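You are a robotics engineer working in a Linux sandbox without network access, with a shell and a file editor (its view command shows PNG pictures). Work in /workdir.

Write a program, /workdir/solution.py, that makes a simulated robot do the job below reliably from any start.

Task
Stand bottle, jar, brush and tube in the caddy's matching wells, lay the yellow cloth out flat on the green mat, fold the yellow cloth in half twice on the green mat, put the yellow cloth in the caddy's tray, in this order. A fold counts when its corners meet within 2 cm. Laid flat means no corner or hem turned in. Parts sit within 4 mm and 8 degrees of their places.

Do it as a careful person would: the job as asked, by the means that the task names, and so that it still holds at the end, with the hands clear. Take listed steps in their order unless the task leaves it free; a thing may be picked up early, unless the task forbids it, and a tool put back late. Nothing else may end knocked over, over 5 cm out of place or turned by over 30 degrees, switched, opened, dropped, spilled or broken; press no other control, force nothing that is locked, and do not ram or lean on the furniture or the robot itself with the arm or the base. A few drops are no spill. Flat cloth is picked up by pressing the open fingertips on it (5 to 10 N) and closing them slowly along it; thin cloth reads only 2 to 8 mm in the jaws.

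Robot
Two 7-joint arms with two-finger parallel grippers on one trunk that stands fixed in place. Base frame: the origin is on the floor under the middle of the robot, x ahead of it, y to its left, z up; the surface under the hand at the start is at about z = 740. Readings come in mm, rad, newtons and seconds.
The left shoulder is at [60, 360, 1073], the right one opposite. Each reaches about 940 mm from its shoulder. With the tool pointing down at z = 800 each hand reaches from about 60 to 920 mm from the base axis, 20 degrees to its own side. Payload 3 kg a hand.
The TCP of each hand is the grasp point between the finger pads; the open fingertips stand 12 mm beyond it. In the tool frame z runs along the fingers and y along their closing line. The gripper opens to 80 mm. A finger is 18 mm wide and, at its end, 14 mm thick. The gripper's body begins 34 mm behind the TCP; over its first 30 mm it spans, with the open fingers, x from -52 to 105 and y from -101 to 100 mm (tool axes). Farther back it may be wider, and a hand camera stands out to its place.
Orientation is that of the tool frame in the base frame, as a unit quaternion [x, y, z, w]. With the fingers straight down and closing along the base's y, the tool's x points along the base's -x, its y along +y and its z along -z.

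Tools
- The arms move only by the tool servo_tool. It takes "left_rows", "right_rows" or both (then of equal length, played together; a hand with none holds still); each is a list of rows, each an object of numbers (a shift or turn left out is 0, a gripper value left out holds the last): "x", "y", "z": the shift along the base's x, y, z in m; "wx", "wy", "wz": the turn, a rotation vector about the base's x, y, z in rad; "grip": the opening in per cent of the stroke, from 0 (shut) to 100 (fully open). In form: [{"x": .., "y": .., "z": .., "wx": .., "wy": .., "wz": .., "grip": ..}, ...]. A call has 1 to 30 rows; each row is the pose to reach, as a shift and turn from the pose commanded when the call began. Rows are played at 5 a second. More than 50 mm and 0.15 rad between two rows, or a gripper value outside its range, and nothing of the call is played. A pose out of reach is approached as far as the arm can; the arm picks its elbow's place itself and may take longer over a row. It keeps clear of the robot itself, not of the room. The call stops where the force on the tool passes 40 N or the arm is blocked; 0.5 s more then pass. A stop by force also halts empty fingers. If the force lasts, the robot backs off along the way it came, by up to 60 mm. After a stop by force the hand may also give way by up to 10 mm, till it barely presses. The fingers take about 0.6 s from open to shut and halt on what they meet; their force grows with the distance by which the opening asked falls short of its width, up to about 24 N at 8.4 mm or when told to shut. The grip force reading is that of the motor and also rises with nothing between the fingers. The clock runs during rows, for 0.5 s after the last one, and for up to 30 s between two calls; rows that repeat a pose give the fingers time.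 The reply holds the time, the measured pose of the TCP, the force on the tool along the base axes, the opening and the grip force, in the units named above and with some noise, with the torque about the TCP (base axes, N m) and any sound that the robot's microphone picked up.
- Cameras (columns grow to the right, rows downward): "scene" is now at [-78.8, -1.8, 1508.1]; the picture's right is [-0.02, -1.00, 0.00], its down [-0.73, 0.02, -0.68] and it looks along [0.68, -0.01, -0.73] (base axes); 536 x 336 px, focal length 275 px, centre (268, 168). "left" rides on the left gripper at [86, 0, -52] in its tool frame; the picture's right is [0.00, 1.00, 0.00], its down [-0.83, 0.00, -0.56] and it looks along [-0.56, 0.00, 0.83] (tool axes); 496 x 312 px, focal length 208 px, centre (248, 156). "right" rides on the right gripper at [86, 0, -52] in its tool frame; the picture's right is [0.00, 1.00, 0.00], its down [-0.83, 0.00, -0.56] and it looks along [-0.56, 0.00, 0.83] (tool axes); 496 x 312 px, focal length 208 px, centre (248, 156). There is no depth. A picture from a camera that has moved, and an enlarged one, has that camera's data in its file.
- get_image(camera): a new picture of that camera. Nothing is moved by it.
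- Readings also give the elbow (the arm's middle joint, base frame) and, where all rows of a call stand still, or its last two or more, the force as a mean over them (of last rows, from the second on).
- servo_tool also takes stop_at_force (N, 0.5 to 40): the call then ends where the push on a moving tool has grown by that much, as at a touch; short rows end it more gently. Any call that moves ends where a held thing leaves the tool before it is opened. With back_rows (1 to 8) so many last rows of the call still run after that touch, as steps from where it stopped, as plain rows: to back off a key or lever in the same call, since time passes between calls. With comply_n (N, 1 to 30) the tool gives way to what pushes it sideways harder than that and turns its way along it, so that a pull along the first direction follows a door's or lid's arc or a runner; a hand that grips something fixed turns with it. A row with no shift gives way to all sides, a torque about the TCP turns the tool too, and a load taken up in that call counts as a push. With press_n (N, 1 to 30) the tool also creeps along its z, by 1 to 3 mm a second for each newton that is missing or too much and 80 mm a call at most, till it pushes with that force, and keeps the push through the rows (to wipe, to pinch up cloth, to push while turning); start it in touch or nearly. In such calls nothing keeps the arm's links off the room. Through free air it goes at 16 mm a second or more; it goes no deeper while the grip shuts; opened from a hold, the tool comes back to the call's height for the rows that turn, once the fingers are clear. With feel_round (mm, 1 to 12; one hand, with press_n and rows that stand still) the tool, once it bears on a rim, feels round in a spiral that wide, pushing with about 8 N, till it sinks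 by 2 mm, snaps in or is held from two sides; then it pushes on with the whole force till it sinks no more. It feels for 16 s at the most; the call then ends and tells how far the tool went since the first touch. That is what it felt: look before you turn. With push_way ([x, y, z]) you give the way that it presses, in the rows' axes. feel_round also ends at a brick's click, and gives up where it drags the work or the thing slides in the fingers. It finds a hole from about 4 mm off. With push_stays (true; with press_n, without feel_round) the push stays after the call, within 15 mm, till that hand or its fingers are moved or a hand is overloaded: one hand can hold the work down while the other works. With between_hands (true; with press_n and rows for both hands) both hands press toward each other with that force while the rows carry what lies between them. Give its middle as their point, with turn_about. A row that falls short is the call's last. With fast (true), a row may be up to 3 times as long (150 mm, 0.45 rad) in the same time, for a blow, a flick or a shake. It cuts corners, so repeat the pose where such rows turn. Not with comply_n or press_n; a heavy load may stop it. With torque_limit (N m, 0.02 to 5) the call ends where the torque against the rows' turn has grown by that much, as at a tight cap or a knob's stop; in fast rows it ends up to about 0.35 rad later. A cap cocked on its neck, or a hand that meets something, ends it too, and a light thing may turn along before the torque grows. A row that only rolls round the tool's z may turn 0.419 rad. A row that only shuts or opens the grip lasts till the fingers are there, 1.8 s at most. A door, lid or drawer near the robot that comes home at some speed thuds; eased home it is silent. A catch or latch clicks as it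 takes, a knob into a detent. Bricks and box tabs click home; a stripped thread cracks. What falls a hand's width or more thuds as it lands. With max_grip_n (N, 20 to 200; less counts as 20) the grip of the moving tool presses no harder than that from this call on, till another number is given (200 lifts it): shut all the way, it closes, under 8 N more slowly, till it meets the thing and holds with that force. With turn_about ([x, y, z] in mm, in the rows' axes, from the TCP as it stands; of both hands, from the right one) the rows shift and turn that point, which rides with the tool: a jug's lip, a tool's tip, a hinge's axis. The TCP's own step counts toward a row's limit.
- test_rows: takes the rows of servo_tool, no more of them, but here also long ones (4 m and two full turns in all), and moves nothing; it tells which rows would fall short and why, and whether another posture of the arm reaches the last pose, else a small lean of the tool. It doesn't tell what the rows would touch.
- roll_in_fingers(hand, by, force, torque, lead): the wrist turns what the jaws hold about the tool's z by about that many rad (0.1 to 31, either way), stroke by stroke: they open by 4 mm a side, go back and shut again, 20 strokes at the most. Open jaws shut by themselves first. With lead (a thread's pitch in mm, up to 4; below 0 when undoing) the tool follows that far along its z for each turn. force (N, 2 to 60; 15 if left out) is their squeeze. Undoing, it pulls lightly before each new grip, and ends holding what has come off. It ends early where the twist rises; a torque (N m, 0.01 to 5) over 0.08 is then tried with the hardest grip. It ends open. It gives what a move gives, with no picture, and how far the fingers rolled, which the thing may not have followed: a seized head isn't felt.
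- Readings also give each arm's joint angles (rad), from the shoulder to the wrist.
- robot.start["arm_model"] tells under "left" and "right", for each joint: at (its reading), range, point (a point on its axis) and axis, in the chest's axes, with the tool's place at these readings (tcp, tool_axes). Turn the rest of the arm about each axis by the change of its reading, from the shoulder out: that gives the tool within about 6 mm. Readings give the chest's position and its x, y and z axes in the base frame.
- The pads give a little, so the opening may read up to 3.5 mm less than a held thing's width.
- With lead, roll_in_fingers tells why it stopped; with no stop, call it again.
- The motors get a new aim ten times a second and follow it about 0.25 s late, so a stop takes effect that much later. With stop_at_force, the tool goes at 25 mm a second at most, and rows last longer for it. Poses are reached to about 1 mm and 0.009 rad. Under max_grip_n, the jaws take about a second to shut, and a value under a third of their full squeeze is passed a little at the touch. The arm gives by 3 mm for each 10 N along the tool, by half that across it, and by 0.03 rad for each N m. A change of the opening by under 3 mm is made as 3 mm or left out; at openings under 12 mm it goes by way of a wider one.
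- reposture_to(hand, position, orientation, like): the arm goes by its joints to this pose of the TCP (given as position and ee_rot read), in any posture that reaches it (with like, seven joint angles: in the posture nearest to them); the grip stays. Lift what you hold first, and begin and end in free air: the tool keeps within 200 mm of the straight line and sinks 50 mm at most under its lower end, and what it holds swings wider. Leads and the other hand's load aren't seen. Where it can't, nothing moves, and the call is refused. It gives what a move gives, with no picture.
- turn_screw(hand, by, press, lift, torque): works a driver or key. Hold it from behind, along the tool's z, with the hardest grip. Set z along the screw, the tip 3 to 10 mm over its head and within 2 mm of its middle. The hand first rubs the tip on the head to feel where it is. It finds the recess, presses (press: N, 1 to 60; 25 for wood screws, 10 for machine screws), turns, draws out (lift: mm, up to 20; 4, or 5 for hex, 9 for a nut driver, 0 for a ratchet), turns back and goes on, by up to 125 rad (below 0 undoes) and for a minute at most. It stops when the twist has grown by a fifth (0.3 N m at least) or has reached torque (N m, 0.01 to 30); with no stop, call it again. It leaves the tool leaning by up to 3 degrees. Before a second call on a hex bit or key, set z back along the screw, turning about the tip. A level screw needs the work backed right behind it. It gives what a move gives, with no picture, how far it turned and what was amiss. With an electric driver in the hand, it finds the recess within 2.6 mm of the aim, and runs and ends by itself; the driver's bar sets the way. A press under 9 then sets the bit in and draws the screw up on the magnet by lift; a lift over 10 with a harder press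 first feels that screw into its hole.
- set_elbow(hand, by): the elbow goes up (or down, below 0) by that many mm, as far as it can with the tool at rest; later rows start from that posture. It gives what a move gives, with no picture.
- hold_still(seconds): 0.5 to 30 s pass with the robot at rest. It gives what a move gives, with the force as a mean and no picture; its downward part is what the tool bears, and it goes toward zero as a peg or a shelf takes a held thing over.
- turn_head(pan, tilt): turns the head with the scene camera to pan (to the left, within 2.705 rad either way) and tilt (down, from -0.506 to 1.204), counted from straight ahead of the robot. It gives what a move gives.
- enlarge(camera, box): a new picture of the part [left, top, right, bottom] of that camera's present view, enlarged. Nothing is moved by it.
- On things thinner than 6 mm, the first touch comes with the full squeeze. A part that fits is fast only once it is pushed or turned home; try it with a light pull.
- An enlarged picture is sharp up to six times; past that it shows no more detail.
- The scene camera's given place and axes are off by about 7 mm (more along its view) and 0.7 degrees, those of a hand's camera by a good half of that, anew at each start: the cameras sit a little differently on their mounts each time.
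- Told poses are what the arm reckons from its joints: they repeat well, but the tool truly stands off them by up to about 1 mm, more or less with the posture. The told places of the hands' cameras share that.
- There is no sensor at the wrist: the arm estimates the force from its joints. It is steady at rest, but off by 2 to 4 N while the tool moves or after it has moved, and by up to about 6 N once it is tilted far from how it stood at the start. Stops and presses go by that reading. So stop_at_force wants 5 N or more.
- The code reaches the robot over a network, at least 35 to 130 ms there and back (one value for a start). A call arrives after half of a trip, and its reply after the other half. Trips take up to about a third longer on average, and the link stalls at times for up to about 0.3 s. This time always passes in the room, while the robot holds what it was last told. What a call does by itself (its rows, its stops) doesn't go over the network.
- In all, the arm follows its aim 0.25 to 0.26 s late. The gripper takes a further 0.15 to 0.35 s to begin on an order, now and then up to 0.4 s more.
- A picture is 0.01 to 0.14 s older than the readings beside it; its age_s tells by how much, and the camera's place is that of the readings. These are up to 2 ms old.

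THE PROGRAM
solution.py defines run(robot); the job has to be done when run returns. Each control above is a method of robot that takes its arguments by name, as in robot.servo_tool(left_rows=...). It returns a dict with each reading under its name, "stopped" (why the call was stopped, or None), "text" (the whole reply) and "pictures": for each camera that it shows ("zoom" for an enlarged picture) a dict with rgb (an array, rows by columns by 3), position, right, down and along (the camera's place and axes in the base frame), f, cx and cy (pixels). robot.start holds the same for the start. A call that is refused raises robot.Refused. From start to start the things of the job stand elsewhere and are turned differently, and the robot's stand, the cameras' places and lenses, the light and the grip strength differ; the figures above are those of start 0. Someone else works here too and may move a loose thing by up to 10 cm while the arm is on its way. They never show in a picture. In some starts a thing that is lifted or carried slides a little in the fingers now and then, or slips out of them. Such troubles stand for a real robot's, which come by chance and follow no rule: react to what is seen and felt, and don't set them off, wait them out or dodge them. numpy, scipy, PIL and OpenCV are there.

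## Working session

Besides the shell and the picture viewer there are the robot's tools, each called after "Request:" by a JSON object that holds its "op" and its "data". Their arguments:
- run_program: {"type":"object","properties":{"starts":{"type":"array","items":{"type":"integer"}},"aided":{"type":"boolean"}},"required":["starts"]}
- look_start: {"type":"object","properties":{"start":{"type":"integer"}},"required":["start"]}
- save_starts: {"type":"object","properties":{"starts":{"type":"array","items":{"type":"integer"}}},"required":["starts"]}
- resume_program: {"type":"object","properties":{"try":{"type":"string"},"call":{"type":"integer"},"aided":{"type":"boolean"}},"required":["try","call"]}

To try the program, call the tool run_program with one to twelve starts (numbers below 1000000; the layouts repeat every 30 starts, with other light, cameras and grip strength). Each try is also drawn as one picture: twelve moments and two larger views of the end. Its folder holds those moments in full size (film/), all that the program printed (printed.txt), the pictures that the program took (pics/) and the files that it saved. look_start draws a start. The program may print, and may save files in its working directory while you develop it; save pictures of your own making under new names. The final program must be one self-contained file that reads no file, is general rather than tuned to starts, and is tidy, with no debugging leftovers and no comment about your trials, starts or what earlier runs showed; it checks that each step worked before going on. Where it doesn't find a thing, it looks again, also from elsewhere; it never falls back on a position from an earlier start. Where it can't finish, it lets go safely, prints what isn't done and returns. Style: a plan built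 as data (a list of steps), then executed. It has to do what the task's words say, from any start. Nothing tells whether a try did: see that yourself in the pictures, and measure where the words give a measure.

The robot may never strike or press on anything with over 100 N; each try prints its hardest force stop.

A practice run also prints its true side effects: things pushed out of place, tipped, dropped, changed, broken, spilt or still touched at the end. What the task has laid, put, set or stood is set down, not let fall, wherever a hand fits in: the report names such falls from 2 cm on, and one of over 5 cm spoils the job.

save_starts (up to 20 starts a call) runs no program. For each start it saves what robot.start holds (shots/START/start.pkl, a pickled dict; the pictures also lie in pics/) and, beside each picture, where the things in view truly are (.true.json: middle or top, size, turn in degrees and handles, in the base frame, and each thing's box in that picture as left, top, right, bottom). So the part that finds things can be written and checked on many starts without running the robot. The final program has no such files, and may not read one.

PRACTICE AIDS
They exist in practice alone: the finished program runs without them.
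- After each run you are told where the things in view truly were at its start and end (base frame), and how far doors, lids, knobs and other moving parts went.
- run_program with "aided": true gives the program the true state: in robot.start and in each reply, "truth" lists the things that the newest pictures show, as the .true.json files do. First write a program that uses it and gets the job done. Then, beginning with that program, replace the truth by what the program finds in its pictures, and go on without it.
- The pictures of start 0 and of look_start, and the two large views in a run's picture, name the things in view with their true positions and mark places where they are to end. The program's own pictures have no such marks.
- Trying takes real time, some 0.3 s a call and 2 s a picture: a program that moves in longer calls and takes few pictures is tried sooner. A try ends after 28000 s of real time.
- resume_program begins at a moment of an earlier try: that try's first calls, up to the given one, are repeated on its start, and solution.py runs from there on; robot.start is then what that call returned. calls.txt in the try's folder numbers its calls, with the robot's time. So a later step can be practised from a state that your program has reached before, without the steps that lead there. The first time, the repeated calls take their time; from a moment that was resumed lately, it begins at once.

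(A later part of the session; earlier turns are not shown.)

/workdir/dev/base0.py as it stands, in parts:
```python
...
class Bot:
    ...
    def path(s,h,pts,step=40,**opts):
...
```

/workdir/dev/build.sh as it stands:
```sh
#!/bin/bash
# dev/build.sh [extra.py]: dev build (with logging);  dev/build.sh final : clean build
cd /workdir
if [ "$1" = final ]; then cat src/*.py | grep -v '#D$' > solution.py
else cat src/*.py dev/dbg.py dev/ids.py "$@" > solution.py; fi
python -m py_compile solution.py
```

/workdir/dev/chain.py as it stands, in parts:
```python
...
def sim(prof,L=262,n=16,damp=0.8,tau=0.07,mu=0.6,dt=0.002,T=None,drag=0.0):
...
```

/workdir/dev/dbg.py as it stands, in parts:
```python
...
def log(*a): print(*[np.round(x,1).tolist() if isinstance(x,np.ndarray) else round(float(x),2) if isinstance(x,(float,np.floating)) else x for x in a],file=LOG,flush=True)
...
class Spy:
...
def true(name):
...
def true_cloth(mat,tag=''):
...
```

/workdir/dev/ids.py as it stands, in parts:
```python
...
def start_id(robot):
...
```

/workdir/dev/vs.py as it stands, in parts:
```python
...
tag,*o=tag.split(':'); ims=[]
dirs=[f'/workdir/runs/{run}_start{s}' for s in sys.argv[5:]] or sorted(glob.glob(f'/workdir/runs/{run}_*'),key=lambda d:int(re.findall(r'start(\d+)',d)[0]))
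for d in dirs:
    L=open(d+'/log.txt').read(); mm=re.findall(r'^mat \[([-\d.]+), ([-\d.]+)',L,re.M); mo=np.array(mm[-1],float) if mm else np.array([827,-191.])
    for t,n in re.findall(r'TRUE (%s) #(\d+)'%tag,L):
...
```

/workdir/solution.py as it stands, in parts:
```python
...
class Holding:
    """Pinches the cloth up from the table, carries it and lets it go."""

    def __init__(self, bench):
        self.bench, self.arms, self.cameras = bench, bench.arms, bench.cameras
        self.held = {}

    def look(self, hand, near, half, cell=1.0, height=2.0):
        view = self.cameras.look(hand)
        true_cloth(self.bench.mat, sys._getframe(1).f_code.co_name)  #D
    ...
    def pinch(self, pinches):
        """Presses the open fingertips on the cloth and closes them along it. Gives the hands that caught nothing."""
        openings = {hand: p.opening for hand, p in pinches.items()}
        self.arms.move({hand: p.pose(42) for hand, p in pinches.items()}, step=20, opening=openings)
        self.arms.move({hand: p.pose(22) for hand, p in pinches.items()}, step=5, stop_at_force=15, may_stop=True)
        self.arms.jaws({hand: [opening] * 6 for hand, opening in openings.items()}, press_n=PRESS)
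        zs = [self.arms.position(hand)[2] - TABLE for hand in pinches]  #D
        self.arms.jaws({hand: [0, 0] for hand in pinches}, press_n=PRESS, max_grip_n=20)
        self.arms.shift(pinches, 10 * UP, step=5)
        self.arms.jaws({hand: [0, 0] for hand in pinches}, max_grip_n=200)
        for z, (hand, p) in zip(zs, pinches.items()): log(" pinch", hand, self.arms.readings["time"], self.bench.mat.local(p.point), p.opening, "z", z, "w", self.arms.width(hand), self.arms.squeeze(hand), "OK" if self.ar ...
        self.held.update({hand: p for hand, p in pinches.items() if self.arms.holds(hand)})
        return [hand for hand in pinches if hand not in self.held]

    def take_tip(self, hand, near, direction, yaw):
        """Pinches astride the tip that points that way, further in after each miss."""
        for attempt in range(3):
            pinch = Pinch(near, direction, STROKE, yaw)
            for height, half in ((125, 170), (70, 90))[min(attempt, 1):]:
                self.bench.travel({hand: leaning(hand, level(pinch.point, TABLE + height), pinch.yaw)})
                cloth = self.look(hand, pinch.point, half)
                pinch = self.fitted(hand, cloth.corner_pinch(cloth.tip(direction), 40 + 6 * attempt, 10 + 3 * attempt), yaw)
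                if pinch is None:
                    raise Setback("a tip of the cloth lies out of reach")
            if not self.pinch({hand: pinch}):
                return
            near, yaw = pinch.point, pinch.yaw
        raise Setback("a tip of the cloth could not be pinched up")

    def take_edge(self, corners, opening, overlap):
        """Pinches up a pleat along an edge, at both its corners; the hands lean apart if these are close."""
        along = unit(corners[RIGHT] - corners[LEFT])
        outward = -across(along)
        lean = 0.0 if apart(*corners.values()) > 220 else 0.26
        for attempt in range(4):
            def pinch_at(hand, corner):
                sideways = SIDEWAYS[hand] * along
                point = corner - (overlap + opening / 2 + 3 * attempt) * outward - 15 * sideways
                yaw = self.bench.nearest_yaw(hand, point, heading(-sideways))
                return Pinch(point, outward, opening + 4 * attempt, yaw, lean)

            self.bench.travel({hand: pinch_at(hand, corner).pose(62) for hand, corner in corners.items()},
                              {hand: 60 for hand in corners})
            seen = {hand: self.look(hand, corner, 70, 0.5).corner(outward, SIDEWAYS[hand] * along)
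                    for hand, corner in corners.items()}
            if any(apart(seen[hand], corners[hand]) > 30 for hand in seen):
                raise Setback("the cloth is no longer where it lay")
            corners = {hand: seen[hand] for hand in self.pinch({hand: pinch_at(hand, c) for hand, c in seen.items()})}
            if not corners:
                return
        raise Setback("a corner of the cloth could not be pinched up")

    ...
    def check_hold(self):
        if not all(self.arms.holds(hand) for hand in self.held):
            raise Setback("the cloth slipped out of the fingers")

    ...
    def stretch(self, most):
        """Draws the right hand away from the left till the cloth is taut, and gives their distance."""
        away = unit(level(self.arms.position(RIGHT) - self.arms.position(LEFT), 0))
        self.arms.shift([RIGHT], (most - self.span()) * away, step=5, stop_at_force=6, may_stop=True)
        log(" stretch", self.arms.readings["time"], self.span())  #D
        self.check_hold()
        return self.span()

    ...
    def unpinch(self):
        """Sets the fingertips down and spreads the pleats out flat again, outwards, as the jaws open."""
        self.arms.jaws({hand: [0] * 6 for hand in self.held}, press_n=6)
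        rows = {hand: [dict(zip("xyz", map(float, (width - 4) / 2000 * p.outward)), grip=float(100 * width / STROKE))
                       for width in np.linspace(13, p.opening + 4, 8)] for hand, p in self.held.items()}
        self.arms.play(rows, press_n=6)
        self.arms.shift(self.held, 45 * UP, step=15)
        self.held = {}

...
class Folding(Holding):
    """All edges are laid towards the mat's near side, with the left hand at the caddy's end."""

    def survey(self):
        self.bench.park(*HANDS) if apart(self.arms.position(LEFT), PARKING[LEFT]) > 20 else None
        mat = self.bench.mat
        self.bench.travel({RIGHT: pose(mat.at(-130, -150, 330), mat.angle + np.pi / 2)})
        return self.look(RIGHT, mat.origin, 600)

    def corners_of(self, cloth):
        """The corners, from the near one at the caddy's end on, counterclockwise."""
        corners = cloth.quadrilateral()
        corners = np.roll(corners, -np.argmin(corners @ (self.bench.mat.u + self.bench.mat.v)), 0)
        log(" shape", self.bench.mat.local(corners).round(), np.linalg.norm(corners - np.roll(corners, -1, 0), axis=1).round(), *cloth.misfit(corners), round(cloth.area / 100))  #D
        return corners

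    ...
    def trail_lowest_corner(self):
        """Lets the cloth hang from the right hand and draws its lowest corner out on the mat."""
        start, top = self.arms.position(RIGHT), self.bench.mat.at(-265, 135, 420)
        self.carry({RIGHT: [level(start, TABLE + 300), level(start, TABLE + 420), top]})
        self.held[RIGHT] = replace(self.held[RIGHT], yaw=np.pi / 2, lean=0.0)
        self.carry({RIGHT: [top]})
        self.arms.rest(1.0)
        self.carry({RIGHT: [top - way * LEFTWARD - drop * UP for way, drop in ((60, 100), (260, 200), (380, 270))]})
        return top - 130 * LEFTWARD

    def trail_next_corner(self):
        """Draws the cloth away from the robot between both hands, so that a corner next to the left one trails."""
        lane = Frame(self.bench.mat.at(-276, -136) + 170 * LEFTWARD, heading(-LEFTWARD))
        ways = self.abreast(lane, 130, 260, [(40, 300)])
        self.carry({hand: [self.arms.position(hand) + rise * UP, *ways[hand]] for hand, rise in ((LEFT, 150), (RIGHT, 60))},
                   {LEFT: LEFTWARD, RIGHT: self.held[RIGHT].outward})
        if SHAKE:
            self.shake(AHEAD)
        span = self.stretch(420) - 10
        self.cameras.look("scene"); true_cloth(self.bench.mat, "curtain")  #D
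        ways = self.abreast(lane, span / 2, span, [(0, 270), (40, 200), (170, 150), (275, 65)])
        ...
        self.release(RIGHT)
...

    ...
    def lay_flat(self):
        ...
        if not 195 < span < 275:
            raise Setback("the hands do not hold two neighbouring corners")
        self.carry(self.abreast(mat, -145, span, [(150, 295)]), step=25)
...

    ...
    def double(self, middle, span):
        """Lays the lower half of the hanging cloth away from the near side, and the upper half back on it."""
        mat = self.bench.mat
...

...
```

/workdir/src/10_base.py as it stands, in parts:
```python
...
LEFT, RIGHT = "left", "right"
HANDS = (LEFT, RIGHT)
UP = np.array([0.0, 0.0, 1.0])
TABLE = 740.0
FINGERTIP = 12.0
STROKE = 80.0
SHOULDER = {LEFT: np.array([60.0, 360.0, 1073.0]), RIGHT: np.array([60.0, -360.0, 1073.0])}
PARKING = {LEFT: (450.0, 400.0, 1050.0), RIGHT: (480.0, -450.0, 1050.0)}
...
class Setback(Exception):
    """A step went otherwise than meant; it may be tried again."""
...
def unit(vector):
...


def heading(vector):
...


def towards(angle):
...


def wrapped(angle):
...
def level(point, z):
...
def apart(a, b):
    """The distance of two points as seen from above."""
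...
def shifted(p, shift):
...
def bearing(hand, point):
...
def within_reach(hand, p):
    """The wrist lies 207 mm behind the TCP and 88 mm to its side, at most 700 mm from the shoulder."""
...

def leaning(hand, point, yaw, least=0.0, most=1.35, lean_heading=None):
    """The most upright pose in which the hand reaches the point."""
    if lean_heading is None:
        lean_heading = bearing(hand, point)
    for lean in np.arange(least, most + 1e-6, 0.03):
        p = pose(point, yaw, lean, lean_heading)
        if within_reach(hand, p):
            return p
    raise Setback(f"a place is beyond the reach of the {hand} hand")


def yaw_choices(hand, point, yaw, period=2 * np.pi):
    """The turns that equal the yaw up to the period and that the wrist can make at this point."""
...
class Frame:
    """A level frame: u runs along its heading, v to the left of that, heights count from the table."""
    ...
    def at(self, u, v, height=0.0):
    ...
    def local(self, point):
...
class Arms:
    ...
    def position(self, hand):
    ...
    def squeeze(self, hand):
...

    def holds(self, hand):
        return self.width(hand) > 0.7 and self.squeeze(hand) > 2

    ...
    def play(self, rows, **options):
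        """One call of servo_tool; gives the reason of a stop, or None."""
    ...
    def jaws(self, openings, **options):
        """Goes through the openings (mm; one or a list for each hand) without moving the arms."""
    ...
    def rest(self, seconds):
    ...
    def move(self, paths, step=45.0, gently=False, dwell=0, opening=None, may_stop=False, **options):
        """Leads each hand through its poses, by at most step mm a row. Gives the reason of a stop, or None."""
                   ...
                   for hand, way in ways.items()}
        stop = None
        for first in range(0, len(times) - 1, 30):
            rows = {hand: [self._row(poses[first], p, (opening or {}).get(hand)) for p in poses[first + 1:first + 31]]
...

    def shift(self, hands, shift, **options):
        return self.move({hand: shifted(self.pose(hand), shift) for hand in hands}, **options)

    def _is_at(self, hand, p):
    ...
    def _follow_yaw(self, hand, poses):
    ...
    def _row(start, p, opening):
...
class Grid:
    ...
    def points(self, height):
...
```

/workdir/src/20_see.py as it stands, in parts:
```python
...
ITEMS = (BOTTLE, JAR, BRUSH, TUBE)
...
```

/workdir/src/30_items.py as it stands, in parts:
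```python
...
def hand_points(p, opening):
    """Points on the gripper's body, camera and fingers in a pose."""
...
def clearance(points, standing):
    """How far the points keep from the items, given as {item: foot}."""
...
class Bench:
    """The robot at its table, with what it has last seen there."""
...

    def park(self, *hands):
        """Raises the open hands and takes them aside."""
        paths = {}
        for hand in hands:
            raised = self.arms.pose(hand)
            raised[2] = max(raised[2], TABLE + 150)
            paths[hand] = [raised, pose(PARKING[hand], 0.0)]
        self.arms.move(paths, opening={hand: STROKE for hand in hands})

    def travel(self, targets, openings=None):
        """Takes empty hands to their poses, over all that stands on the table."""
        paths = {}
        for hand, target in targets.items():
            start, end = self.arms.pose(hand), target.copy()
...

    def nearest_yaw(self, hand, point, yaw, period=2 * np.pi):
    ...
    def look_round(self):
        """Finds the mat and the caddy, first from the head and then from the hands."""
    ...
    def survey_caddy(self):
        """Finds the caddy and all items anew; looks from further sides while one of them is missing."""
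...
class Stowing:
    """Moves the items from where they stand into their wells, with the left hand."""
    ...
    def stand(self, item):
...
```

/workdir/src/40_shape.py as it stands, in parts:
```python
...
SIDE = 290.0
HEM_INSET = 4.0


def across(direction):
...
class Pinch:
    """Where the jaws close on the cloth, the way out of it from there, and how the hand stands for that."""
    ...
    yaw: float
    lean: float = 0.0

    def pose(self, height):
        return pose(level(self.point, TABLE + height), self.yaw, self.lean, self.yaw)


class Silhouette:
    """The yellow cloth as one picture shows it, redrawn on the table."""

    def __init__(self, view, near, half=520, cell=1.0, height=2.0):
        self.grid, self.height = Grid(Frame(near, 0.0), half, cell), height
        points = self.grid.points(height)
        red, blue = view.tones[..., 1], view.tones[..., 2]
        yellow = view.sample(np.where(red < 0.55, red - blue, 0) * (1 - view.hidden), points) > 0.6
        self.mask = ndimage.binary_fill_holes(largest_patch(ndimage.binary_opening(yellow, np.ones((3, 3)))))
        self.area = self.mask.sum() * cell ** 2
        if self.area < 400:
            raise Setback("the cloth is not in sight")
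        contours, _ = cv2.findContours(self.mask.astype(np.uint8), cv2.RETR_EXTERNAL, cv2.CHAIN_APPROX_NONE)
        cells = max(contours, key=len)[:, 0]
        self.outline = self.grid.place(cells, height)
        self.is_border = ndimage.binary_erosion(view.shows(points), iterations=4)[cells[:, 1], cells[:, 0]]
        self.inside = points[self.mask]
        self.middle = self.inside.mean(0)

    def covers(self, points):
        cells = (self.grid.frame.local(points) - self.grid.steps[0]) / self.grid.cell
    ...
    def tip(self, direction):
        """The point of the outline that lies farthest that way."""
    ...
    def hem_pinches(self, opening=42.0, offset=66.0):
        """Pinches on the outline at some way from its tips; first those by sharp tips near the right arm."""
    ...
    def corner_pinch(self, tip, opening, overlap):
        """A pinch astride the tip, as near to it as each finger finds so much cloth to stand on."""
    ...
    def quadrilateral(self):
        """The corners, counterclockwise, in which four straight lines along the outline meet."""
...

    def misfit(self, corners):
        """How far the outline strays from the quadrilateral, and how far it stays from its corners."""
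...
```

```bash
cd /workdir && cat > tmp/c2.py <<'EOF'
import sys; sys.path.insert(0,'dev')
from chain import *
P={'F':[(-10,292),(35,292),(80,285),(45,262),(10,190),(-40,145),(-80,105),(-110,65),(-120,30)],
   'G':[(-70,295),(5,295),(80,290),(50,255),(20,160),(-30,120),(-70,90),(-110,55),(-120,30)],
   'H':[(-70,295),(10,295),(90,290),(90,240),(40,160),(-20,120),(-70,85),(-110,55),(-120,30)],
   'I':[(-110,295),(-10,295),(90,290),(70,240),(20,150),(-30,115),(-70,85),(-110,55),(-120,30)],
   'J':[(-110,295),(-10,295),(90,290),(40,240),(0,150),(-40,115),(-70,85),(-110,55),(-120,30)]}
ims=[]
for k,p in P.items():
    row=[]
    for damp,tau in ((0.8,0.05),(2.5,0.09)):
        out,first=sim(p,damp=damp,tau=tau); print(k,damp,tau,'contact t,v,angle,speed',first,'final hem',out[-1][-1].round())
        im=np.full((320,460,3),255,np.uint8)
        for j,x in enumerate(out): cv2.polylines(im,[np.int32(np.c_[x[:,0]+170,305-x[:,1]])],False,(255-12*j,40,12*j),1,cv2.LINE_AA)
        row.append(cv2.resize(im,(320,222),interpolation=cv2.INTER_AREA))
    ims.append(np.vstack(row))
cv2.imwrite('/workdir/tmp/s.png',np.hstack(ims))
EOF
python tmp/c2.py
```

```text
F 0.8 0.05 contact t,v,angle,speed (0.73, 147, 39, 45) final hem [118.   0.]
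F 2.5 0.09 contact t,v,angle,speed (0.67, 87, 2, 315) final hem [89.  0.]
G 0.8 0.05 contact t,v,angle,speed (0.77, 188, 65, -177) final hem [135.   0.]
G 2.5 0.09 contact t,v,angle,speed (0.66, 83, -1, 539) final hem [73.  0.]
H 0.8 0.05 contact t,v,angle,speed (0.57, 123, 9, 758) final hem [103.   0.]
H 2.5 0.09 contact t,v,angle,speed (0.62, 67, -7, 589) final hem [40.  0.]
I 0.8 0.05 contact t,v,angle,speed (0.79, 221, 72, -309) final hem [136.   0.]
I 2.5 0.09 contact t,v,angle,speed (0.62, 60, -9, 738) final hem [73.  0.]
J 0.8 0.05 contact t,v,angle,speed (0.82, 192, 85, -139) final hem [136.   0.]
J 2.5 0.09 contact t,v,angle,speed (0.62, 62, -9, 744) final hem [73.  0.]
```

View /workdir/tmp/s.png

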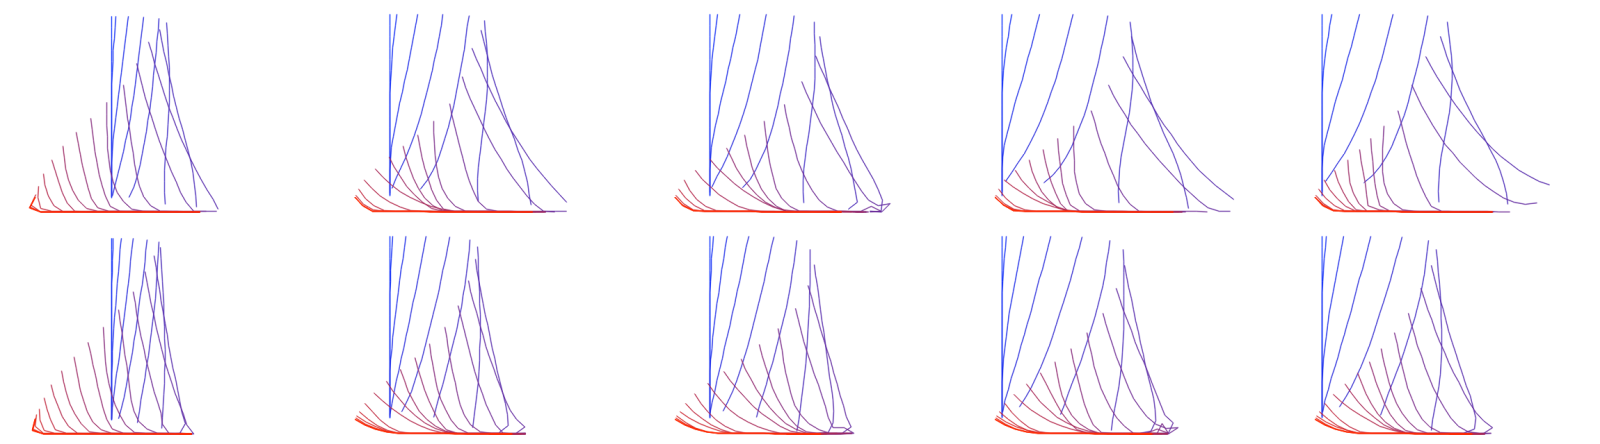

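```bash
cd /workdir && cat > tmp/c2.py <<'EOF'
import sys; sys.path.insert(0,'dev')
from chain import *
P={'F':[(-10,292),(35,292),(80,292),(50,285),(20,200),(-30,150),(-75,105),(-110,65),(-120,30)],
   'G':[(-70,300),(5,300),(80,300),(60,290),(20,170),(-30,125),(-70,90),(-110,55),(-120,30)],
   'H':[(-70,300),(10,300),(90,300),(90,285),(40,170),(-10,125),(-60,85),(-100,55),(-120,30)],
   'I':[(-110,300),(-10,300),(90,300),(70,285),(30,150),(-20,115),(-70,85),(-110,55),(-120,30)],
   'J':[(-110,300),(-10,300),(90,300),(80,290),(60,170),(0,115),(-60,85),(-110,55),(-120,30)]}
for k,p in P.items():
    for damp,tau in ((0.3,0.03),(1.2,0.06),(2.5,0.09)):
        out,first=sim(p,damp=damp,tau=tau); print(k,damp,tau,'contact t,v,angle,speed',first,'final hem',out[-1][-1].round())
EOF
python tmp/c2.py
```

```text
F 0.3 0.03 contact t,v,angle,speed (0.77, 152, 59, -391) final hem [113.   0.]
F 1.2 0.06 contact t,v,angle,speed (0.79, 138, 39, -142) final hem [119.   0.]
F 2.5 0.09 contact t,v,angle,speed (0.78, 111, 22, 62) final hem [104.   0.]
G 0.3 0.03 contact t,v,angle,speed (0.8, 199, 72, -464) final hem [122.   0.]
G 1.2 0.06 contact t,v,angle,speed (0.81, 181, 52, 0) final hem [138.   0.]
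G 2.5 0.09 contact t,v,angle,speed (0.79, 137, 28, 163) final hem [138.   0.]
H 0.3 0.03 contact t,v,angle,speed (0.8, 226, 61, -417) final hem [135.   0.]
H 1.2 0.06 contact t,v,angle,speed (0.8, 204, 44, 0) final hem [138.   0.]
H 2.5 0.09 contact t,v,angle,speed (0.77, 147, 20, 316) final hem [106.   0.]
I 0.3 0.03 contact t,v,angle,speed (0.83, 230, 80, -613) final hem [137.   0.]
I 1.2 0.06 contact t,v,angle,speed (0.83, 217, 59, -308) final hem [135.   0.]
I 2.5 0.09 contact t,v,angle,speed (0.79, 165, 35, 229) final hem [138.   0.]
J 0.3 0.03 contact t,v,angle,speed (0.83, 243, 75, -52) final hem [130.   0.]
J 1.2 0.06 contact t,v,angle,speed (0.83, 223, 54, -285) final hem [135.   0.]
J 2.5 0.09 contact t,v,angle,speed (0.8, 170, 33, 197) final hem [138.   0.]
```

```bash
cd /workdir && cp -r src tmp/src_019 && python - <<'EOF'
import re
p='src/10_base.py'; s=open(p).read()
s=s.replace('''def leaning(hand, point, yaw, least=0.0, most=1.35, lean_heading=None):
    """The most upright pose in which the hand reaches the point."""
    if lean_heading is None:
        lean_heading = bearing(hand, point)
    for lean in np.arange(least, most + 1e-6, 0.03):
        p = pose(point, yaw, lean, lean_heading)
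        if within_reach(hand, p):
            return p
    raise Setback(f"a place is beyond the reach of the {hand} hand")
''','''def reaching(hand, p):
    """The pose, with the fingers leant away from the shoulder as little as the arm needs to get there."""
    for lean in np.arange(0, 1.2, 0.03):
        leant = p + pose(np.zeros(3), 0.0, lean, bearing(hand, p))
        if within_reach(hand, leant):
            return leant
    raise Setback(f"a place is beyond the reach of the {hand} hand")
''')
a=s.index('        stop = None\n        for first in range(0, len(times)'); b=s.index('    def shift(self, hands')
s=s[:a]+'''        return self.follow(samples, opening, may_stop, **options)

    def follow(self, samples, opening=None, may_stop=False, **options):
        """Plays one row for each pose but the first, which is where the hand stands."""
        for first in range(0, max(map(len, samples.values())) - 1, 30):
            parts = {hand: poses[first:first + 31] for hand, poses in samples.items()}
            stop = self.play({hand: [self._row(poses[0], p, (opening or {}).get(hand)) for p in poses[1:]]
                              for hand, poses in parts.items()}, **options)
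            for hand, poses in parts.items():
                self._follow_yaw(hand, poses)
            if stop and may_stop:
                return stop
            if stop or not all(self._is_at(hand, poses[-1]) for hand, poses in parts.items()):
                raise Setback(stop or "an arm fell short of its aim")
        return None

'''+s[b:]
s=s.replace('''HANDS = (LEFT, RIGHT)
''','''HANDS = (LEFT, RIGHT)
OTHER = {LEFT: RIGHT, RIGHT: LEFT}
''')
s=s.replace('''    def holds(self, hand):''','''    def height(self, hand):
        return self.position(hand)[2] - TABLE

    def span(self):
        return apart(*map(self.position, HANDS))

    def holds(self, hand):''')
open(p,'w').write(s)

p='src/30_items.py'; s=open(p).read()
a=s.index('    def park(self'); b=s.index('    def travel(self')
s=s[:a]+'''    def park(self, *hands):
        """Raises the open hands, away from each other if they are close, and takes them aside."""
        paths = {}
        for hand in hands:
            if apart(self.arms.position(hand), PARKING[hand]) > 20:
                away = unit(level(self.arms.position(hand) - self.arms.position(OTHER[hand]), 0))
                raised = shifted(self.arms.pose(hand), np.clip(260 - self.arms.span(), 0, 70) * away)
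                raised[2] = max(raised[2], TABLE + 150)
                paths[hand] = [reaching(hand, raised), pose(PARKING[hand], 0.0)]
        if paths:
            self.arms.move(paths, opening={hand: STROKE for hand in paths})

'''+s[b:]
open(p,'w').write(s)

p='src/40_shape.py'; s=open(p).read()
s=s.replace('''    lean: float = 0.0

    def pose(self, height):
        return pose(level(self.point, TABLE + height), self.yaw, self.lean, self.yaw)
''','''    lean: float = 0.0
    inset: tuple = (0.0, 0.0)

    def pose(self, height, point=None):
        return pose(level(self.point if point is None else point, TABLE + height), self.yaw, self.lean, self.yaw)


@dataclass(frozen=True)
class Grasp:
    """How both hands take the corners of an edge. The slant turns their pleats from along the edge out of it."""
    slant: float
    inset: tuple        # from the side and from the edge
    opening: float
    lean: float         # apart, for hands that are close together

    def outward(self, hand, edge):
        return unit(np.tan(self.slant) * SIDEWAYS[hand] * edge.u * (self.slant > 0.6) - edge.v)

    def pinch(self, hand, edge, corner, deeper=0.0):
        """The edge is a frame with u from the left corner to the right one."""
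        sideways = SIDEWAYS[hand] * edge.u
        inset = np.add(self.inset, [deeper * np.tan(self.slant), deeper])
        yaw = heading(np.sin(self.slant) * edge.v - np.cos(self.slant) * sideways)
        return Pinch(corner - inset[0] * sideways + inset[1] * edge.v, self.outward(hand, edge),
                     self.opening + deeper, yaw, self.lean, tuple(inset))
''')
s=s.replace('''HEM_INSET = 4.0
''','''HEM_INSET = 4.0
SIDEWAYS = {LEFT: -1.0, RIGHT: 1.0}
''')
a=s.index('    def misfit(self')
s=s[:a]+'''    def strays(self, corners):
        """How far the outline strays from the quadrilateral."""
        polygon = corners[:, :2].astype(np.float32)
        return max(abs(cv2.pointPolygonTest(polygon, (float(x), float(y)), True)) for x, y, _ in self.outline[::3])

    def gaps(self, corners):
        """How far the outline stays from each corner."""
        return np.linalg.norm(self.outline - corners[:, None], axis=2).min(1)


'''
open(p,'w').write(s)
EOF
cat > src/50_cloth.py <<'EOF'
# ---------------------------------------------------------------- holding the cloth

AHEAD, LEFTWARD = towards(0.0), towards(np.pi / 2)
PRESS = 10.0
SINGLE_PLEAT = 2.8
ASTRIDE = Grasp(np.pi / 4, (21.5, 21.5), 40.0, 0.0)
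ALONGSIDE = Grasp(0.0, (15.0, 34.0), 40.0, 0.26)
THICK = Grasp(0.0, (15.0, 36.0), 44.0, 0.26)
SPREAD_SHIFT = 1.0
SPREAD_PRESS = 6.0


def edge_between(corners):
    return Frame(corners[LEFT], heading(corners[RIGHT] - corners[LEFT]))


def abreast(frame, span, profile):
    """Ways for both hands, on either side of the frame's origin, through (v, height) pairs."""
    return {hand: [frame.at(SIDEWAYS[hand] * span / 2, v, height) for v, height in profile] for hand in HANDS}


class Holding:
    """Pinches the cloth up from the table, carries it and lets it go."""

    def __init__(self, bench):
        self.bench, self.arms, self.cameras = bench, bench.arms, bench.cameras
        self.held = {}

    def look(self, hand, near, half, cell=1.0):
        view = self.cameras.look(hand)
        true_cloth(self.bench.mat, sys._getframe(1).f_code.co_name.strip("<>"))  #D
        return Silhouette(view, near, half, cell)

    def fitted(self, hand, pinch, yaw):
        """The pinch, turned and leant a little where it has to be to reach and to clear the items; or None."""
        choices = [(abs(lean) + 1.5 * abs(askew) + 0.25 * abs(turn - yaw), turn, lean)
                   for askew in (0.0, 0.25, -0.25, 0.5, -0.5)
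                   for turn in yaw_choices(hand, pinch.point, pinch.yaw + askew, np.pi)
                   for lean in (0.0, 0.12, -0.12, 0.24, -0.24, 0.33, -0.36, -0.5)]
        for _, turn, lean in sorted(choices):
            choice = replace(pinch, yaw=turn, lean=lean)
            if within_reach(hand, choice.pose(10)):
                if clearance(np.vstack(hand_points(choice.pose(14), pinch.opening)), self.bench.standing) > 8:
                    return choice
        return None

    def pinch(self, pinches):
        """Presses the open fingertips on the cloth and closes them along it. Gives the hands that caught nothing."""
        openings = {hand: p.opening for hand, p in pinches.items()}
        self.arms.move({hand: p.pose(42) for hand, p in pinches.items()}, step=20, opening=openings)
        self.arms.move({hand: p.pose(22) for hand, p in pinches.items()}, step=5, stop_at_force=15, may_stop=True)
        self.arms.jaws({hand: [opening] * 6 for hand, opening in openings.items()}, press_n=PRESS)
        zs = [self.arms.height(hand) for hand in pinches]  #D
        self.arms.jaws({hand: [0, 0] for hand in pinches}, press_n=PRESS, max_grip_n=20)
        self.arms.shift(pinches, 10 * UP, step=5, may_stop=True)
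        self.arms.jaws({hand: [0, 0] for hand in pinches}, max_grip_n=200)
        for z, (hand, p) in zip(zs, pinches.items()): log(" pinch", hand, self.arms.readings["time"], self.bench.mat.local(p.point), p.opening, "lean", p.lean, "z", z, "w", self.arms.width(hand), self.arms.squeeze(hand), "OK" if self.arms.holds(hand) else "MISS")  #D
        self.held.update({hand: p for hand, p in pinches.items() if self.arms.holds(hand)})
        return [hand for hand in pinches if hand not in self.held]

    def take_tip(self, hand, near, direction, yaw):
        """Pinches astride the tip that points that way, further in after each miss."""
        for attempt in range(3):
            pinch = Pinch(near, direction, STROKE, yaw)
            for height, half in ((150, 200), (70, 90))[min(attempt, 1):]:
                self.bench.travel({hand: reaching(hand, pose(level(pinch.point, TABLE + height), pinch.yaw))})
                cloth = self.look(hand, pinch.point, half)
                pinch = cloth.corner_pinch(cloth.tip(direction), 40 + 6 * attempt, 10 + 3 * attempt)
                pinch = self.fitted(hand, pinch, yaw)
                if pinch is None or apart(pinch.point, self.arms.position(OTHER[hand])) < 190:
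                    raise Setback("a tip of the cloth lies out of reach")
            if not self.pinch({hand: pinch}):
                return
            near, yaw = pinch.point, pinch.yaw
        raise Setback("a tip of the cloth could not be pinched up")

    def corner_pinches(self, corners, edge, grasp, deeper=0.0):
        pinches = {}
        for hand, corner in corners.items():
            pinch = grasp.pinch(hand, edge, corner, deeper)
            pinch.yaw = self.bench.nearest_yaw(hand, pinch.point, pinch.yaw)
            pinches[hand] = pinch if grasp.lean else self.fitted(hand, pinch, pinch.yaw)
            if pinches[hand] is None or not within_reach(hand, pinches[hand].pose(10)):
                raise Setback(f"a corner of the cloth lies beyond the reach of the {hand} hand")
        return pinches

    def take_edge(self, corners, grasp):
        """Pinches up both corners of an edge, further in after each miss."""
        edge = edge_between(corners)
        for deeper in (0, 3, 6, 9):
            hovering = self.corner_pinches(corners, edge, grasp, deeper)
            self.bench.travel({hand: p.pose(62) for hand, p in hovering.items()}, dict.fromkeys(corners, 60))
            seen = {hand: self.look(hand, corner, 70, 0.5).corner(-edge.v, SIDEWAYS[hand] * edge.u)
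                    for hand, corner in corners.items()}
            if any(apart(seen[hand], corners[hand]) > 30 for hand in seen):
                raise Setback("the cloth is no longer where it lay")
            corners = {hand: seen[hand] for hand in self.pinch(self.corner_pinches(seen, edge, grasp, deeper))}
            if not corners:
                return
        raise Setback("a corner of the cloth could not be pinched up")

    def holding_pose(self, hand, point):
        return reaching(hand, self.held[hand].pose(point[2] - TABLE, point))

    def carry(self, ways, step=40.0):
        """Leads the holding hands through points."""
        self.arms.move({hand: [self.holding_pose(hand, point) for point in way] for hand, way in ways.items()},
                       step=step, gently=True)
        self.check_hold()

    def check_hold(self):
        if not all(self.arms.holds(hand) for hand in self.held):
            raise Setback("the cloth slipped out of the fingers")

    def turn_hold(self, hand, outward, lean=0.0):
        """From the next carry on, the hand stands so that its pinch faces outward."""
        pinch = self.held[hand]
        turn = wrapped(heading(outward) - heading(pinch.outward))
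        self.held[hand] = replace(pinch, outward=outward, yaw=pinch.yaw + turn, lean=lean)

    def swing_round(self, frame, span, grasp, v, height):
        """Lifts the edge that both hands hold and swings it round, along an arc, till it lies along the frame's u."""
        ends = {hand: self.arms.position(hand) for hand in HANDS}
        edge = edge_between(ends)
        start = level((ends[LEFT] + ends[RIGHT]) / 2 + 50 * edge.v, TABLE + height)
        turn = wrapped(frame.angle - edge.angle)
        paths = {hand: [] for hand in HANDS}
        for t in np.linspace(0, 1, 7):
            edge = Frame(start + t * (frame.at(0, v, height) - start), frame.angle - (1 - t) * turn)
            for hand, (point,) in abreast(edge, span, [(0, height)]).items():
                self.turn_hold(hand, grasp.outward(hand, edge), grasp.lean)
                paths[hand].append(self.holding_pose(hand, point))
        self.arms.move(paths, step=35, gently=True)
        self.check_hold()

    def stretch(self, most):
        """Draws the right hand away from the left till the cloth is taut, and gives their distance."""
        away = unit(level(self.arms.position(RIGHT) - self.arms.position(LEFT), 0))
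        self.arms.shift([RIGHT], (most - self.arms.span()) * away, step=5, stop_at_force=6, may_stop=True)
        log(" stretch", self.arms.readings["time"], self.arms.span())  #D
        self.check_hold()
        return self.arms.span()

    def flick(self, ways):
        """Goes through the points row by row, quickly and without turning the hands, so that the cloth swings."""
        samples = {}
        for hand, way in ways.items():
            farthest = max(way, key=lambda point: apart(point, SHOULDER[hand]))
            samples[hand] = [np.r_[point, self.holding_pose(hand, farthest)[3:]] for point in way]
        self.arms.move({hand: poses[0] for hand, poses in samples.items()}, step=25, gently=True)
        self.arms.rest(2.0)
        self.arms.follow(samples, fast=True)
        self.check_hold()

    def unpinch(self, shift=1.0, press=6.0):
        """Sets the fingertips down and spreads the pleats out flat again, outwards, as the jaws open."""
        self.arms.jaws({hand: [0] * 6 for hand in self.held}, press_n=press)
        self.cameras.look("scene"); true_cloth(self.bench.mat, "landed")  #D
        rows = {hand: [dict(zip("xyz", map(float, shift * (width - 4) / 2000 * p.outward)), grip=float(100 * width / STROKE))
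                       for width in np.linspace(13, p.opening + 4, 8)] for hand, p in self.held.items()}
        self.arms.play(rows, press_n=press)
        self.arms.shift(self.held, 45 * UP, step=15)
        self.held = {}

    def release(self, hand):
        self.arms.jaws({hand: 60})
        self.held.pop(hand, None)

    def let_go(self):
        """Puts down on the mat what the hands still hold, and takes them aside."""
        self.held = {hand: pinch for hand, pinch in self.held.items() if self.arms.holds(hand)}
        mat = self.bench.mat
        try:
            if len(self.held) == 1:
                (hand,) = self.held
                self.bench.park(OTHER[hand])
                if self.arms.height(hand) > 120:
                    self.held[hand].lean = 0.0
                    self.carry({hand: [level(self.arms.position(hand), TABLE + 380), mat.at(-200, 20, 380), mat.at(-200, -40, 100)]})
            elif self.held and max(map(self.arms.height, HANDS)) > 120:
                span = self.arms.span()
                lane = Frame(mat.at(-160, 0), mat.angle)
                self.swing_round(lane, min(span, 230), ASTRIDE if span > 180 else ALONGSIDE, 50, 300)
                self.carry(abreast(lane, min(span, 230), [(-90, 50)]))
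            if self.held:
                self.arms.shift(self.held, (28 - min(map(self.arms.height, self.held))) * UP,
                                step=5, stop_at_force=10, may_stop=True)
        except Setback as e:
            log("  recover", e)  #D
            pass
        self.arms.jaws(dict.fromkeys(HANDS, 60))
        self.held = {}
        self.bench.park(*HANDS)


# ---------------------------------------------------------------- spreading, folding and putting away the cloth

FLICK = [(-70, 300), (5, 300), (80, 300), (60, 290), (20, 170), (-30, 125), (-70, 90), (-105, 55)]
OVER_THE_EDGE = [(-225, 230), (-100, 205), (-30, 180), (45, 135), (10, 115), (-85, 55)]


class Folding(Holding):
    """All edges are laid towards the mat's near side, with the left hand at the caddy's end."""

    def __init__(self, bench):
        super().__init__(bench)
        self.cloth = None

    def lane(self, u):
        return Frame(self.bench.mat.at(u, 0), self.bench.mat.angle)

    def survey(self):
        mat = self.bench.mat
        self.bench.park(LEFT) if self.arms.span() > 320 else self.bench.park(*HANDS)
        self.bench.travel({RIGHT: pose(mat.at(-130, -150, 330), mat.angle + np.pi / 2)})
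        cloth = Silhouette(self.cameras.look(RIGHT), mat.origin, 600)
        margins = cloth.outline + 30 * (cloth.outline - cloth.middle) / np.linalg.norm(cloth.outline - cloth.middle, axis=1)[:, None]
        self.cloth = Silhouette(self.cameras.look(RIGHT, margins), cloth.middle, 300)
        true_cloth(mat, "survey")  #D
        return self.cloth

    def corners(self):
        """The corners, from the near one at the caddy's end on, counterclockwise."""
        corners = self.cloth.quadrilateral()
        return np.roll(corners, -np.argmin(corners @ (self.bench.mat.u + self.bench.mat.v)), 0)

    def edge(self, number):
        corners = self.corners()
        return {LEFT: corners[number], RIGHT: corners[number + 1]}

    def take_hem(self):
        """Pinches up the hem at some way from a corner, if it can where the cloth lies single."""
        pinches = [p for p in (self.fitted(RIGHT, p, 0.0) for p in self.cloth.hem_pinches()) if p][:5]
        for number, pinch in enumerate(pinches):
            for deeper in (0, 18):
                pinch = replace(pinch, point=pinch.point - deeper * pinch.outward)
                self.bench.travel({RIGHT: reaching(RIGHT, pinch.pose(80))}, {RIGHT: pinch.opening})
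                if not self.pinch({RIGHT: pinch}):
                    if self.arms.width(RIGHT) < SINGLE_PLEAT or number >= min(3, len(pinches) - 1):
                        return
                    self.release(RIGHT)
                    break
        raise Setback("the cloth could not be pinched up")

    def trail_lowest_corner(self):
        """Lets the cloth hang from the right hand and draws its lowest corner out on the mat."""
        start, top = self.arms.position(RIGHT), self.bench.mat.at(-280, 60, 420)
        self.held[RIGHT].lean = 0.0
        self.carry({RIGHT: [level(start, TABLE + 300), level(start, TABLE + 420)]})
        self.held[RIGHT].yaw = np.pi / 2
        self.carry({RIGHT: [top]})
        self.arms.rest(1.0)
        self.carry({RIGHT: [top - way * LEFTWARD - drop * UP for way, drop in ((110, 120), (330, 220), (430, 280))]})
        return top - 110 * LEFTWARD

    def trail_next_corner(self):
        """Draws the cloth away from the robot between both hands, so that a corner next to the left one trails."""
        lane = Frame(self.bench.mat.at(-276, -136) + 170 * LEFTWARD, heading(-LEFTWARD))
        self.turn_hold(LEFT, LEFTWARD)
        self.carry({hand: [self.arms.position(hand) + rise * UP, lane.at(u, 40, 300)]
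                    for hand, rise, u in ((LEFT, 150, 0), (RIGHT, 60, 260))})
        span = self.stretch(420) - 10
        self.cameras.look("scene"); true_cloth(self.bench.mat, "curtain")  #D
        self.carry({hand: [lane.at(u, v, height) for v, height in ((0, 270), (40, 200), (170, 150))]
                    for hand, u in ((LEFT, 0), (RIGHT, span))})
        self.arms.move({LEFT: pose(lane.at(0, 275, 95), self.held[LEFT].yaw, 0.5, heading(AHEAD - 2 * LEFTWARD)),
                        RIGHT: self.holding_pose(RIGHT, lane.at(span, 275, 25))}, step=35, gently=True)
        self.release(RIGHT)
        return lane.at(170, 90)

    def lay_flat(self):
        lane = self.lane(-145)
        self.swing_round(lane, 205, ASTRIDE, -50, 300)
        span = self.stretch(300) - 6
        if not 195 < span < 275:
            raise Setback("the hands do not hold two neighbouring corners")
        self.flick(abreast(lane, span, FLICK))
        self.carry(abreast(lane, span, [(-122, 20)]), step=20)
        self.unpinch()

    def spread(self):
        self.take_hem()
        self.take_tip(LEFT, self.trail_lowest_corner(), LEFTWARD, -np.pi / 2)
        self.take_tip(RIGHT, self.trail_next_corner(), -AHEAD, 0.0)
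        self.lay_flat()

    def double(self, lane, span):
        """Lays the lower half of the hanging cloth away from the near side, and the upper half back on it."""
        self.carry(abreast(lane, span, [(-225, 300)]), step=25)
        self.arms.rest(1.0)
        self.carry(abreast(lane, span, OVER_THE_EDGE), step=25)
        corners = {hand: lane.at(SIDEWAYS[hand] * (span / 2 + 20), -145) for hand in HANDS}
        for beyond, height in ((LAND_IN, 48), (0, 24)):
            corners = {hand: self.look(hand, corner, 70, 0.5).corner(-lane.v, SIDEWAYS[hand] * lane.u)
                       for hand, corner in corners.items()}
            log(" lower", *[self.bench.mat.local(c) for c in corners.values()])  #D
            targets = {hand: corners[hand] - p.inset[0] * SIDEWAYS[hand] * lane.u + (p.inset[1] - beyond) * lane.v
                       for hand, p in self.held.items()}
            excess = apart(*targets.values()) - span
            self.carry({hand: [level(point - SIDEWAYS[hand] * excess / 2 * lane.u, TABLE + height)]
                        for hand, point in targets.items()}, step=12)
        self.unpinch(SPREAD_SHIFT, SPREAD_PRESS)
        for hand in HANDS: self.cameras.look(hand); true_cloth(self.bench.mat, "released")  #D

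    def fold_once(self):
        lane = self.lane(-140)
        self.take_edge(self.edge(0), ASTRIDE)
        self.swing_round(lane, 212, ASTRIDE, -150, 300)
        self.double(lane, self.stretch(290) - 6)

    def fold_again(self):
        lane = self.lane(-200)
        self.take_edge(self.edge(-1), ALONGSIDE)
        span = self.arms.span()
        self.swing_round(lane, span, ALONGSIDE, -150, 300)
        self.double(lane, span)

    def put_away(self):
        tray = self.bench.caddy
        self.take_edge(self.edge(0), THICK)
        span = self.arms.span()
        self.swing_round(tray, span, THICK, 70, 175)
        self.arms.rest(1.0)
        self.carry(abreast(tray, span, [(80, 135), (0, 60), (-46, 42), (-38, 30)]), step=15)
        self.unpinch(SPREAD_SHIFT, SPREAD_PRESS)
        for hand in HANDS: self.cameras.look(hand); true_cloth(self.bench.mat, "released")  #D


LAND_IN = 8.0
EOF
cat > dev/x_cloth.py <<'EOF'
import traceback
def shape(f):
    m=f.bench.mat; f.survey()
    t=true('yellow cloth'); tc=np.array(t['own_corners']) if t else None
    try: c=f.corners()
    except Setback: log(' shape none',round(f.cloth.area/100)); return None,tc
    off=np.linalg.norm(c[:,None,:2]-tc[None,:,:2],axis=2).min(1)
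    log(' shape',m.local(c).round(),'sides',np.linalg.norm(c-np.roll(c,-1,0),axis=1).round(),'stray',round(f.cloth.strays(c)),'gaps',f.cloth.gaps(c).round(),'trueoff',off.round(),'area',round(f.cloth.area/100))
    return c,tc
def meet(tc):
    d=np.linalg.norm(tc[:,None]-tc[None],axis=2); return np.sort([d[i,j] for i in range(4) for j in range(i)]).round()
def run(robot):
    sid=start_id(robot); robot=Spy(robot); b=Bench(robot); b.look_round(); T=lambda:b.arms.readings['time']
    globals().update(VARIANT(sid)); log('VARIANT',VARIANT(sid))
    if ITEMS_TOO:
        s=Stowing(b)
        for it in ITEMS:
            try: s.stand(it)
            except Setback as e: log('ITEMFAIL',it.name,e); b.arms.jaws({LEFT:80}); b.park(LEFT)
    try: b.survey_caddy()
    except Setback: pass
    f=Folding(b); m=b.mat; c,tc=shape(f); lays=0
    while T()<LIMIT:
        try:
            if c is None or f.cloth.area<70000: f.spread()
            else:
                g=f.cloth.gaps(c)
                if max(g)<10 and f.cloth.area>79000 and lays>=RELAYS:
                    log('FLAT',T()); f.fold_once(); c,tc=shape(f); log('FOLD1',T(),meet(tc))
                    f.fold_again(); c,tc=shape(f); log('FOLD2',T(),meet(tc))
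                    f.put_away(); b.park(*HANDS); b.cameras.look('scene'); tc=true_cloth(b.caddy,'tray'); log('FOLD3',T(),meet(tc),b.caddy.local(np.array(true('yellow cloth')['centre'])))
                    b.travel({LEFT: pose(b.caddy.at(0, -35, 260), b.caddy.angle+np.pi/2)}); b.cameras.look(LEFT); true_cloth(b.caddy,'intray'); b.park(LEFT)
                    return
                f.take_edge(f.edge(0 if max(g[:2])<10 and max(g)>=10 else -1),ASTRIDE); f.lay_flat()
            lays+=1; c,tc=shape(f); log('DONE lay',T())
        except Setback as e:
            log('SETBACK',T(),str(e)[:70],[fr.name for fr in traceback.extract_tb(sys.exc_info()[2])][1:4]); b.cameras.look('scene'); true_cloth(m,'setback')
            f.let_go(); c,tc=shape(f)
ITEMS_TOO=False; LIMIT=330; RELAYS=2
def VARIANT(s):
    k=[0,1,3,8,9,10,11,12,14,17].index(s) if s in [0,1,3,8,9,10,11,12,14,17] else s
    v={'SPREAD_SHIFT':[1.0,0.0][k%2],'SPREAD_PRESS':[6.0,6.0,3.0][k%3]}
    if k>=6: v['FLICK']=[(-110,300),(-10,300),(90,300),(70,285),(30,150),(-20,115),(-70,85),(-105,55)]
    return v
EOF
cat > dev/sum.py <<'EOF'
# dev/sum.py RUN [starts]: one line per attempt
import sys,re,glob,ast
run=sys.argv[1]
dirs=[f'/workdir/runs/{run}_start{s}' for s in sys.argv[2:]] or sorted(glob.glob(f'/workdir/runs/{run}_*'),key=lambda d:int(re.findall(r'start(\d+)',d)[0]))
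N=lambda t:re.sub(r'\.0\b','',t).replace(', ',',')
for d in dirs:
    print('==',d.split('_',1)[1]); o=[]; last=''
    for l in open(d+'/log.txt'):
        w=l.split()
        if l.startswith(' pinch'): o.append(w[1][0].upper()+('%.1f'%float(w[-3]) if w[-1]=='OK' else 'x')+('!' if w[-1]=='OK' and float(w[-2])<12 else ''))
        elif l.startswith(' stretch'): o.append('s%.0f'%float(w[2]))
        elif 'TRUE survey' in l: o.append('o'+w[-2]+w[2])
        elif l.startswith(' shape [') and int(w[-1])>700: o.append(N(l[l.index('stray'):].strip()).replace('stray ','st').replace('gaps ','g').replace('trueoff ','t').replace('area ','a'))
        elif l.startswith(('SETBACK','FLAT','FOLD','DONE','  recover','ITEMFAIL')): print('  ',*o,'|',re.sub(r"[']",'',N(l.strip().replace('SETBACK ','').replace('DONE lay ','')))[:110]); o=[]
    if o: print('  ',*o)
EOF
dev/build.sh dev/x_cloth.py
```

```text
(no output)
```

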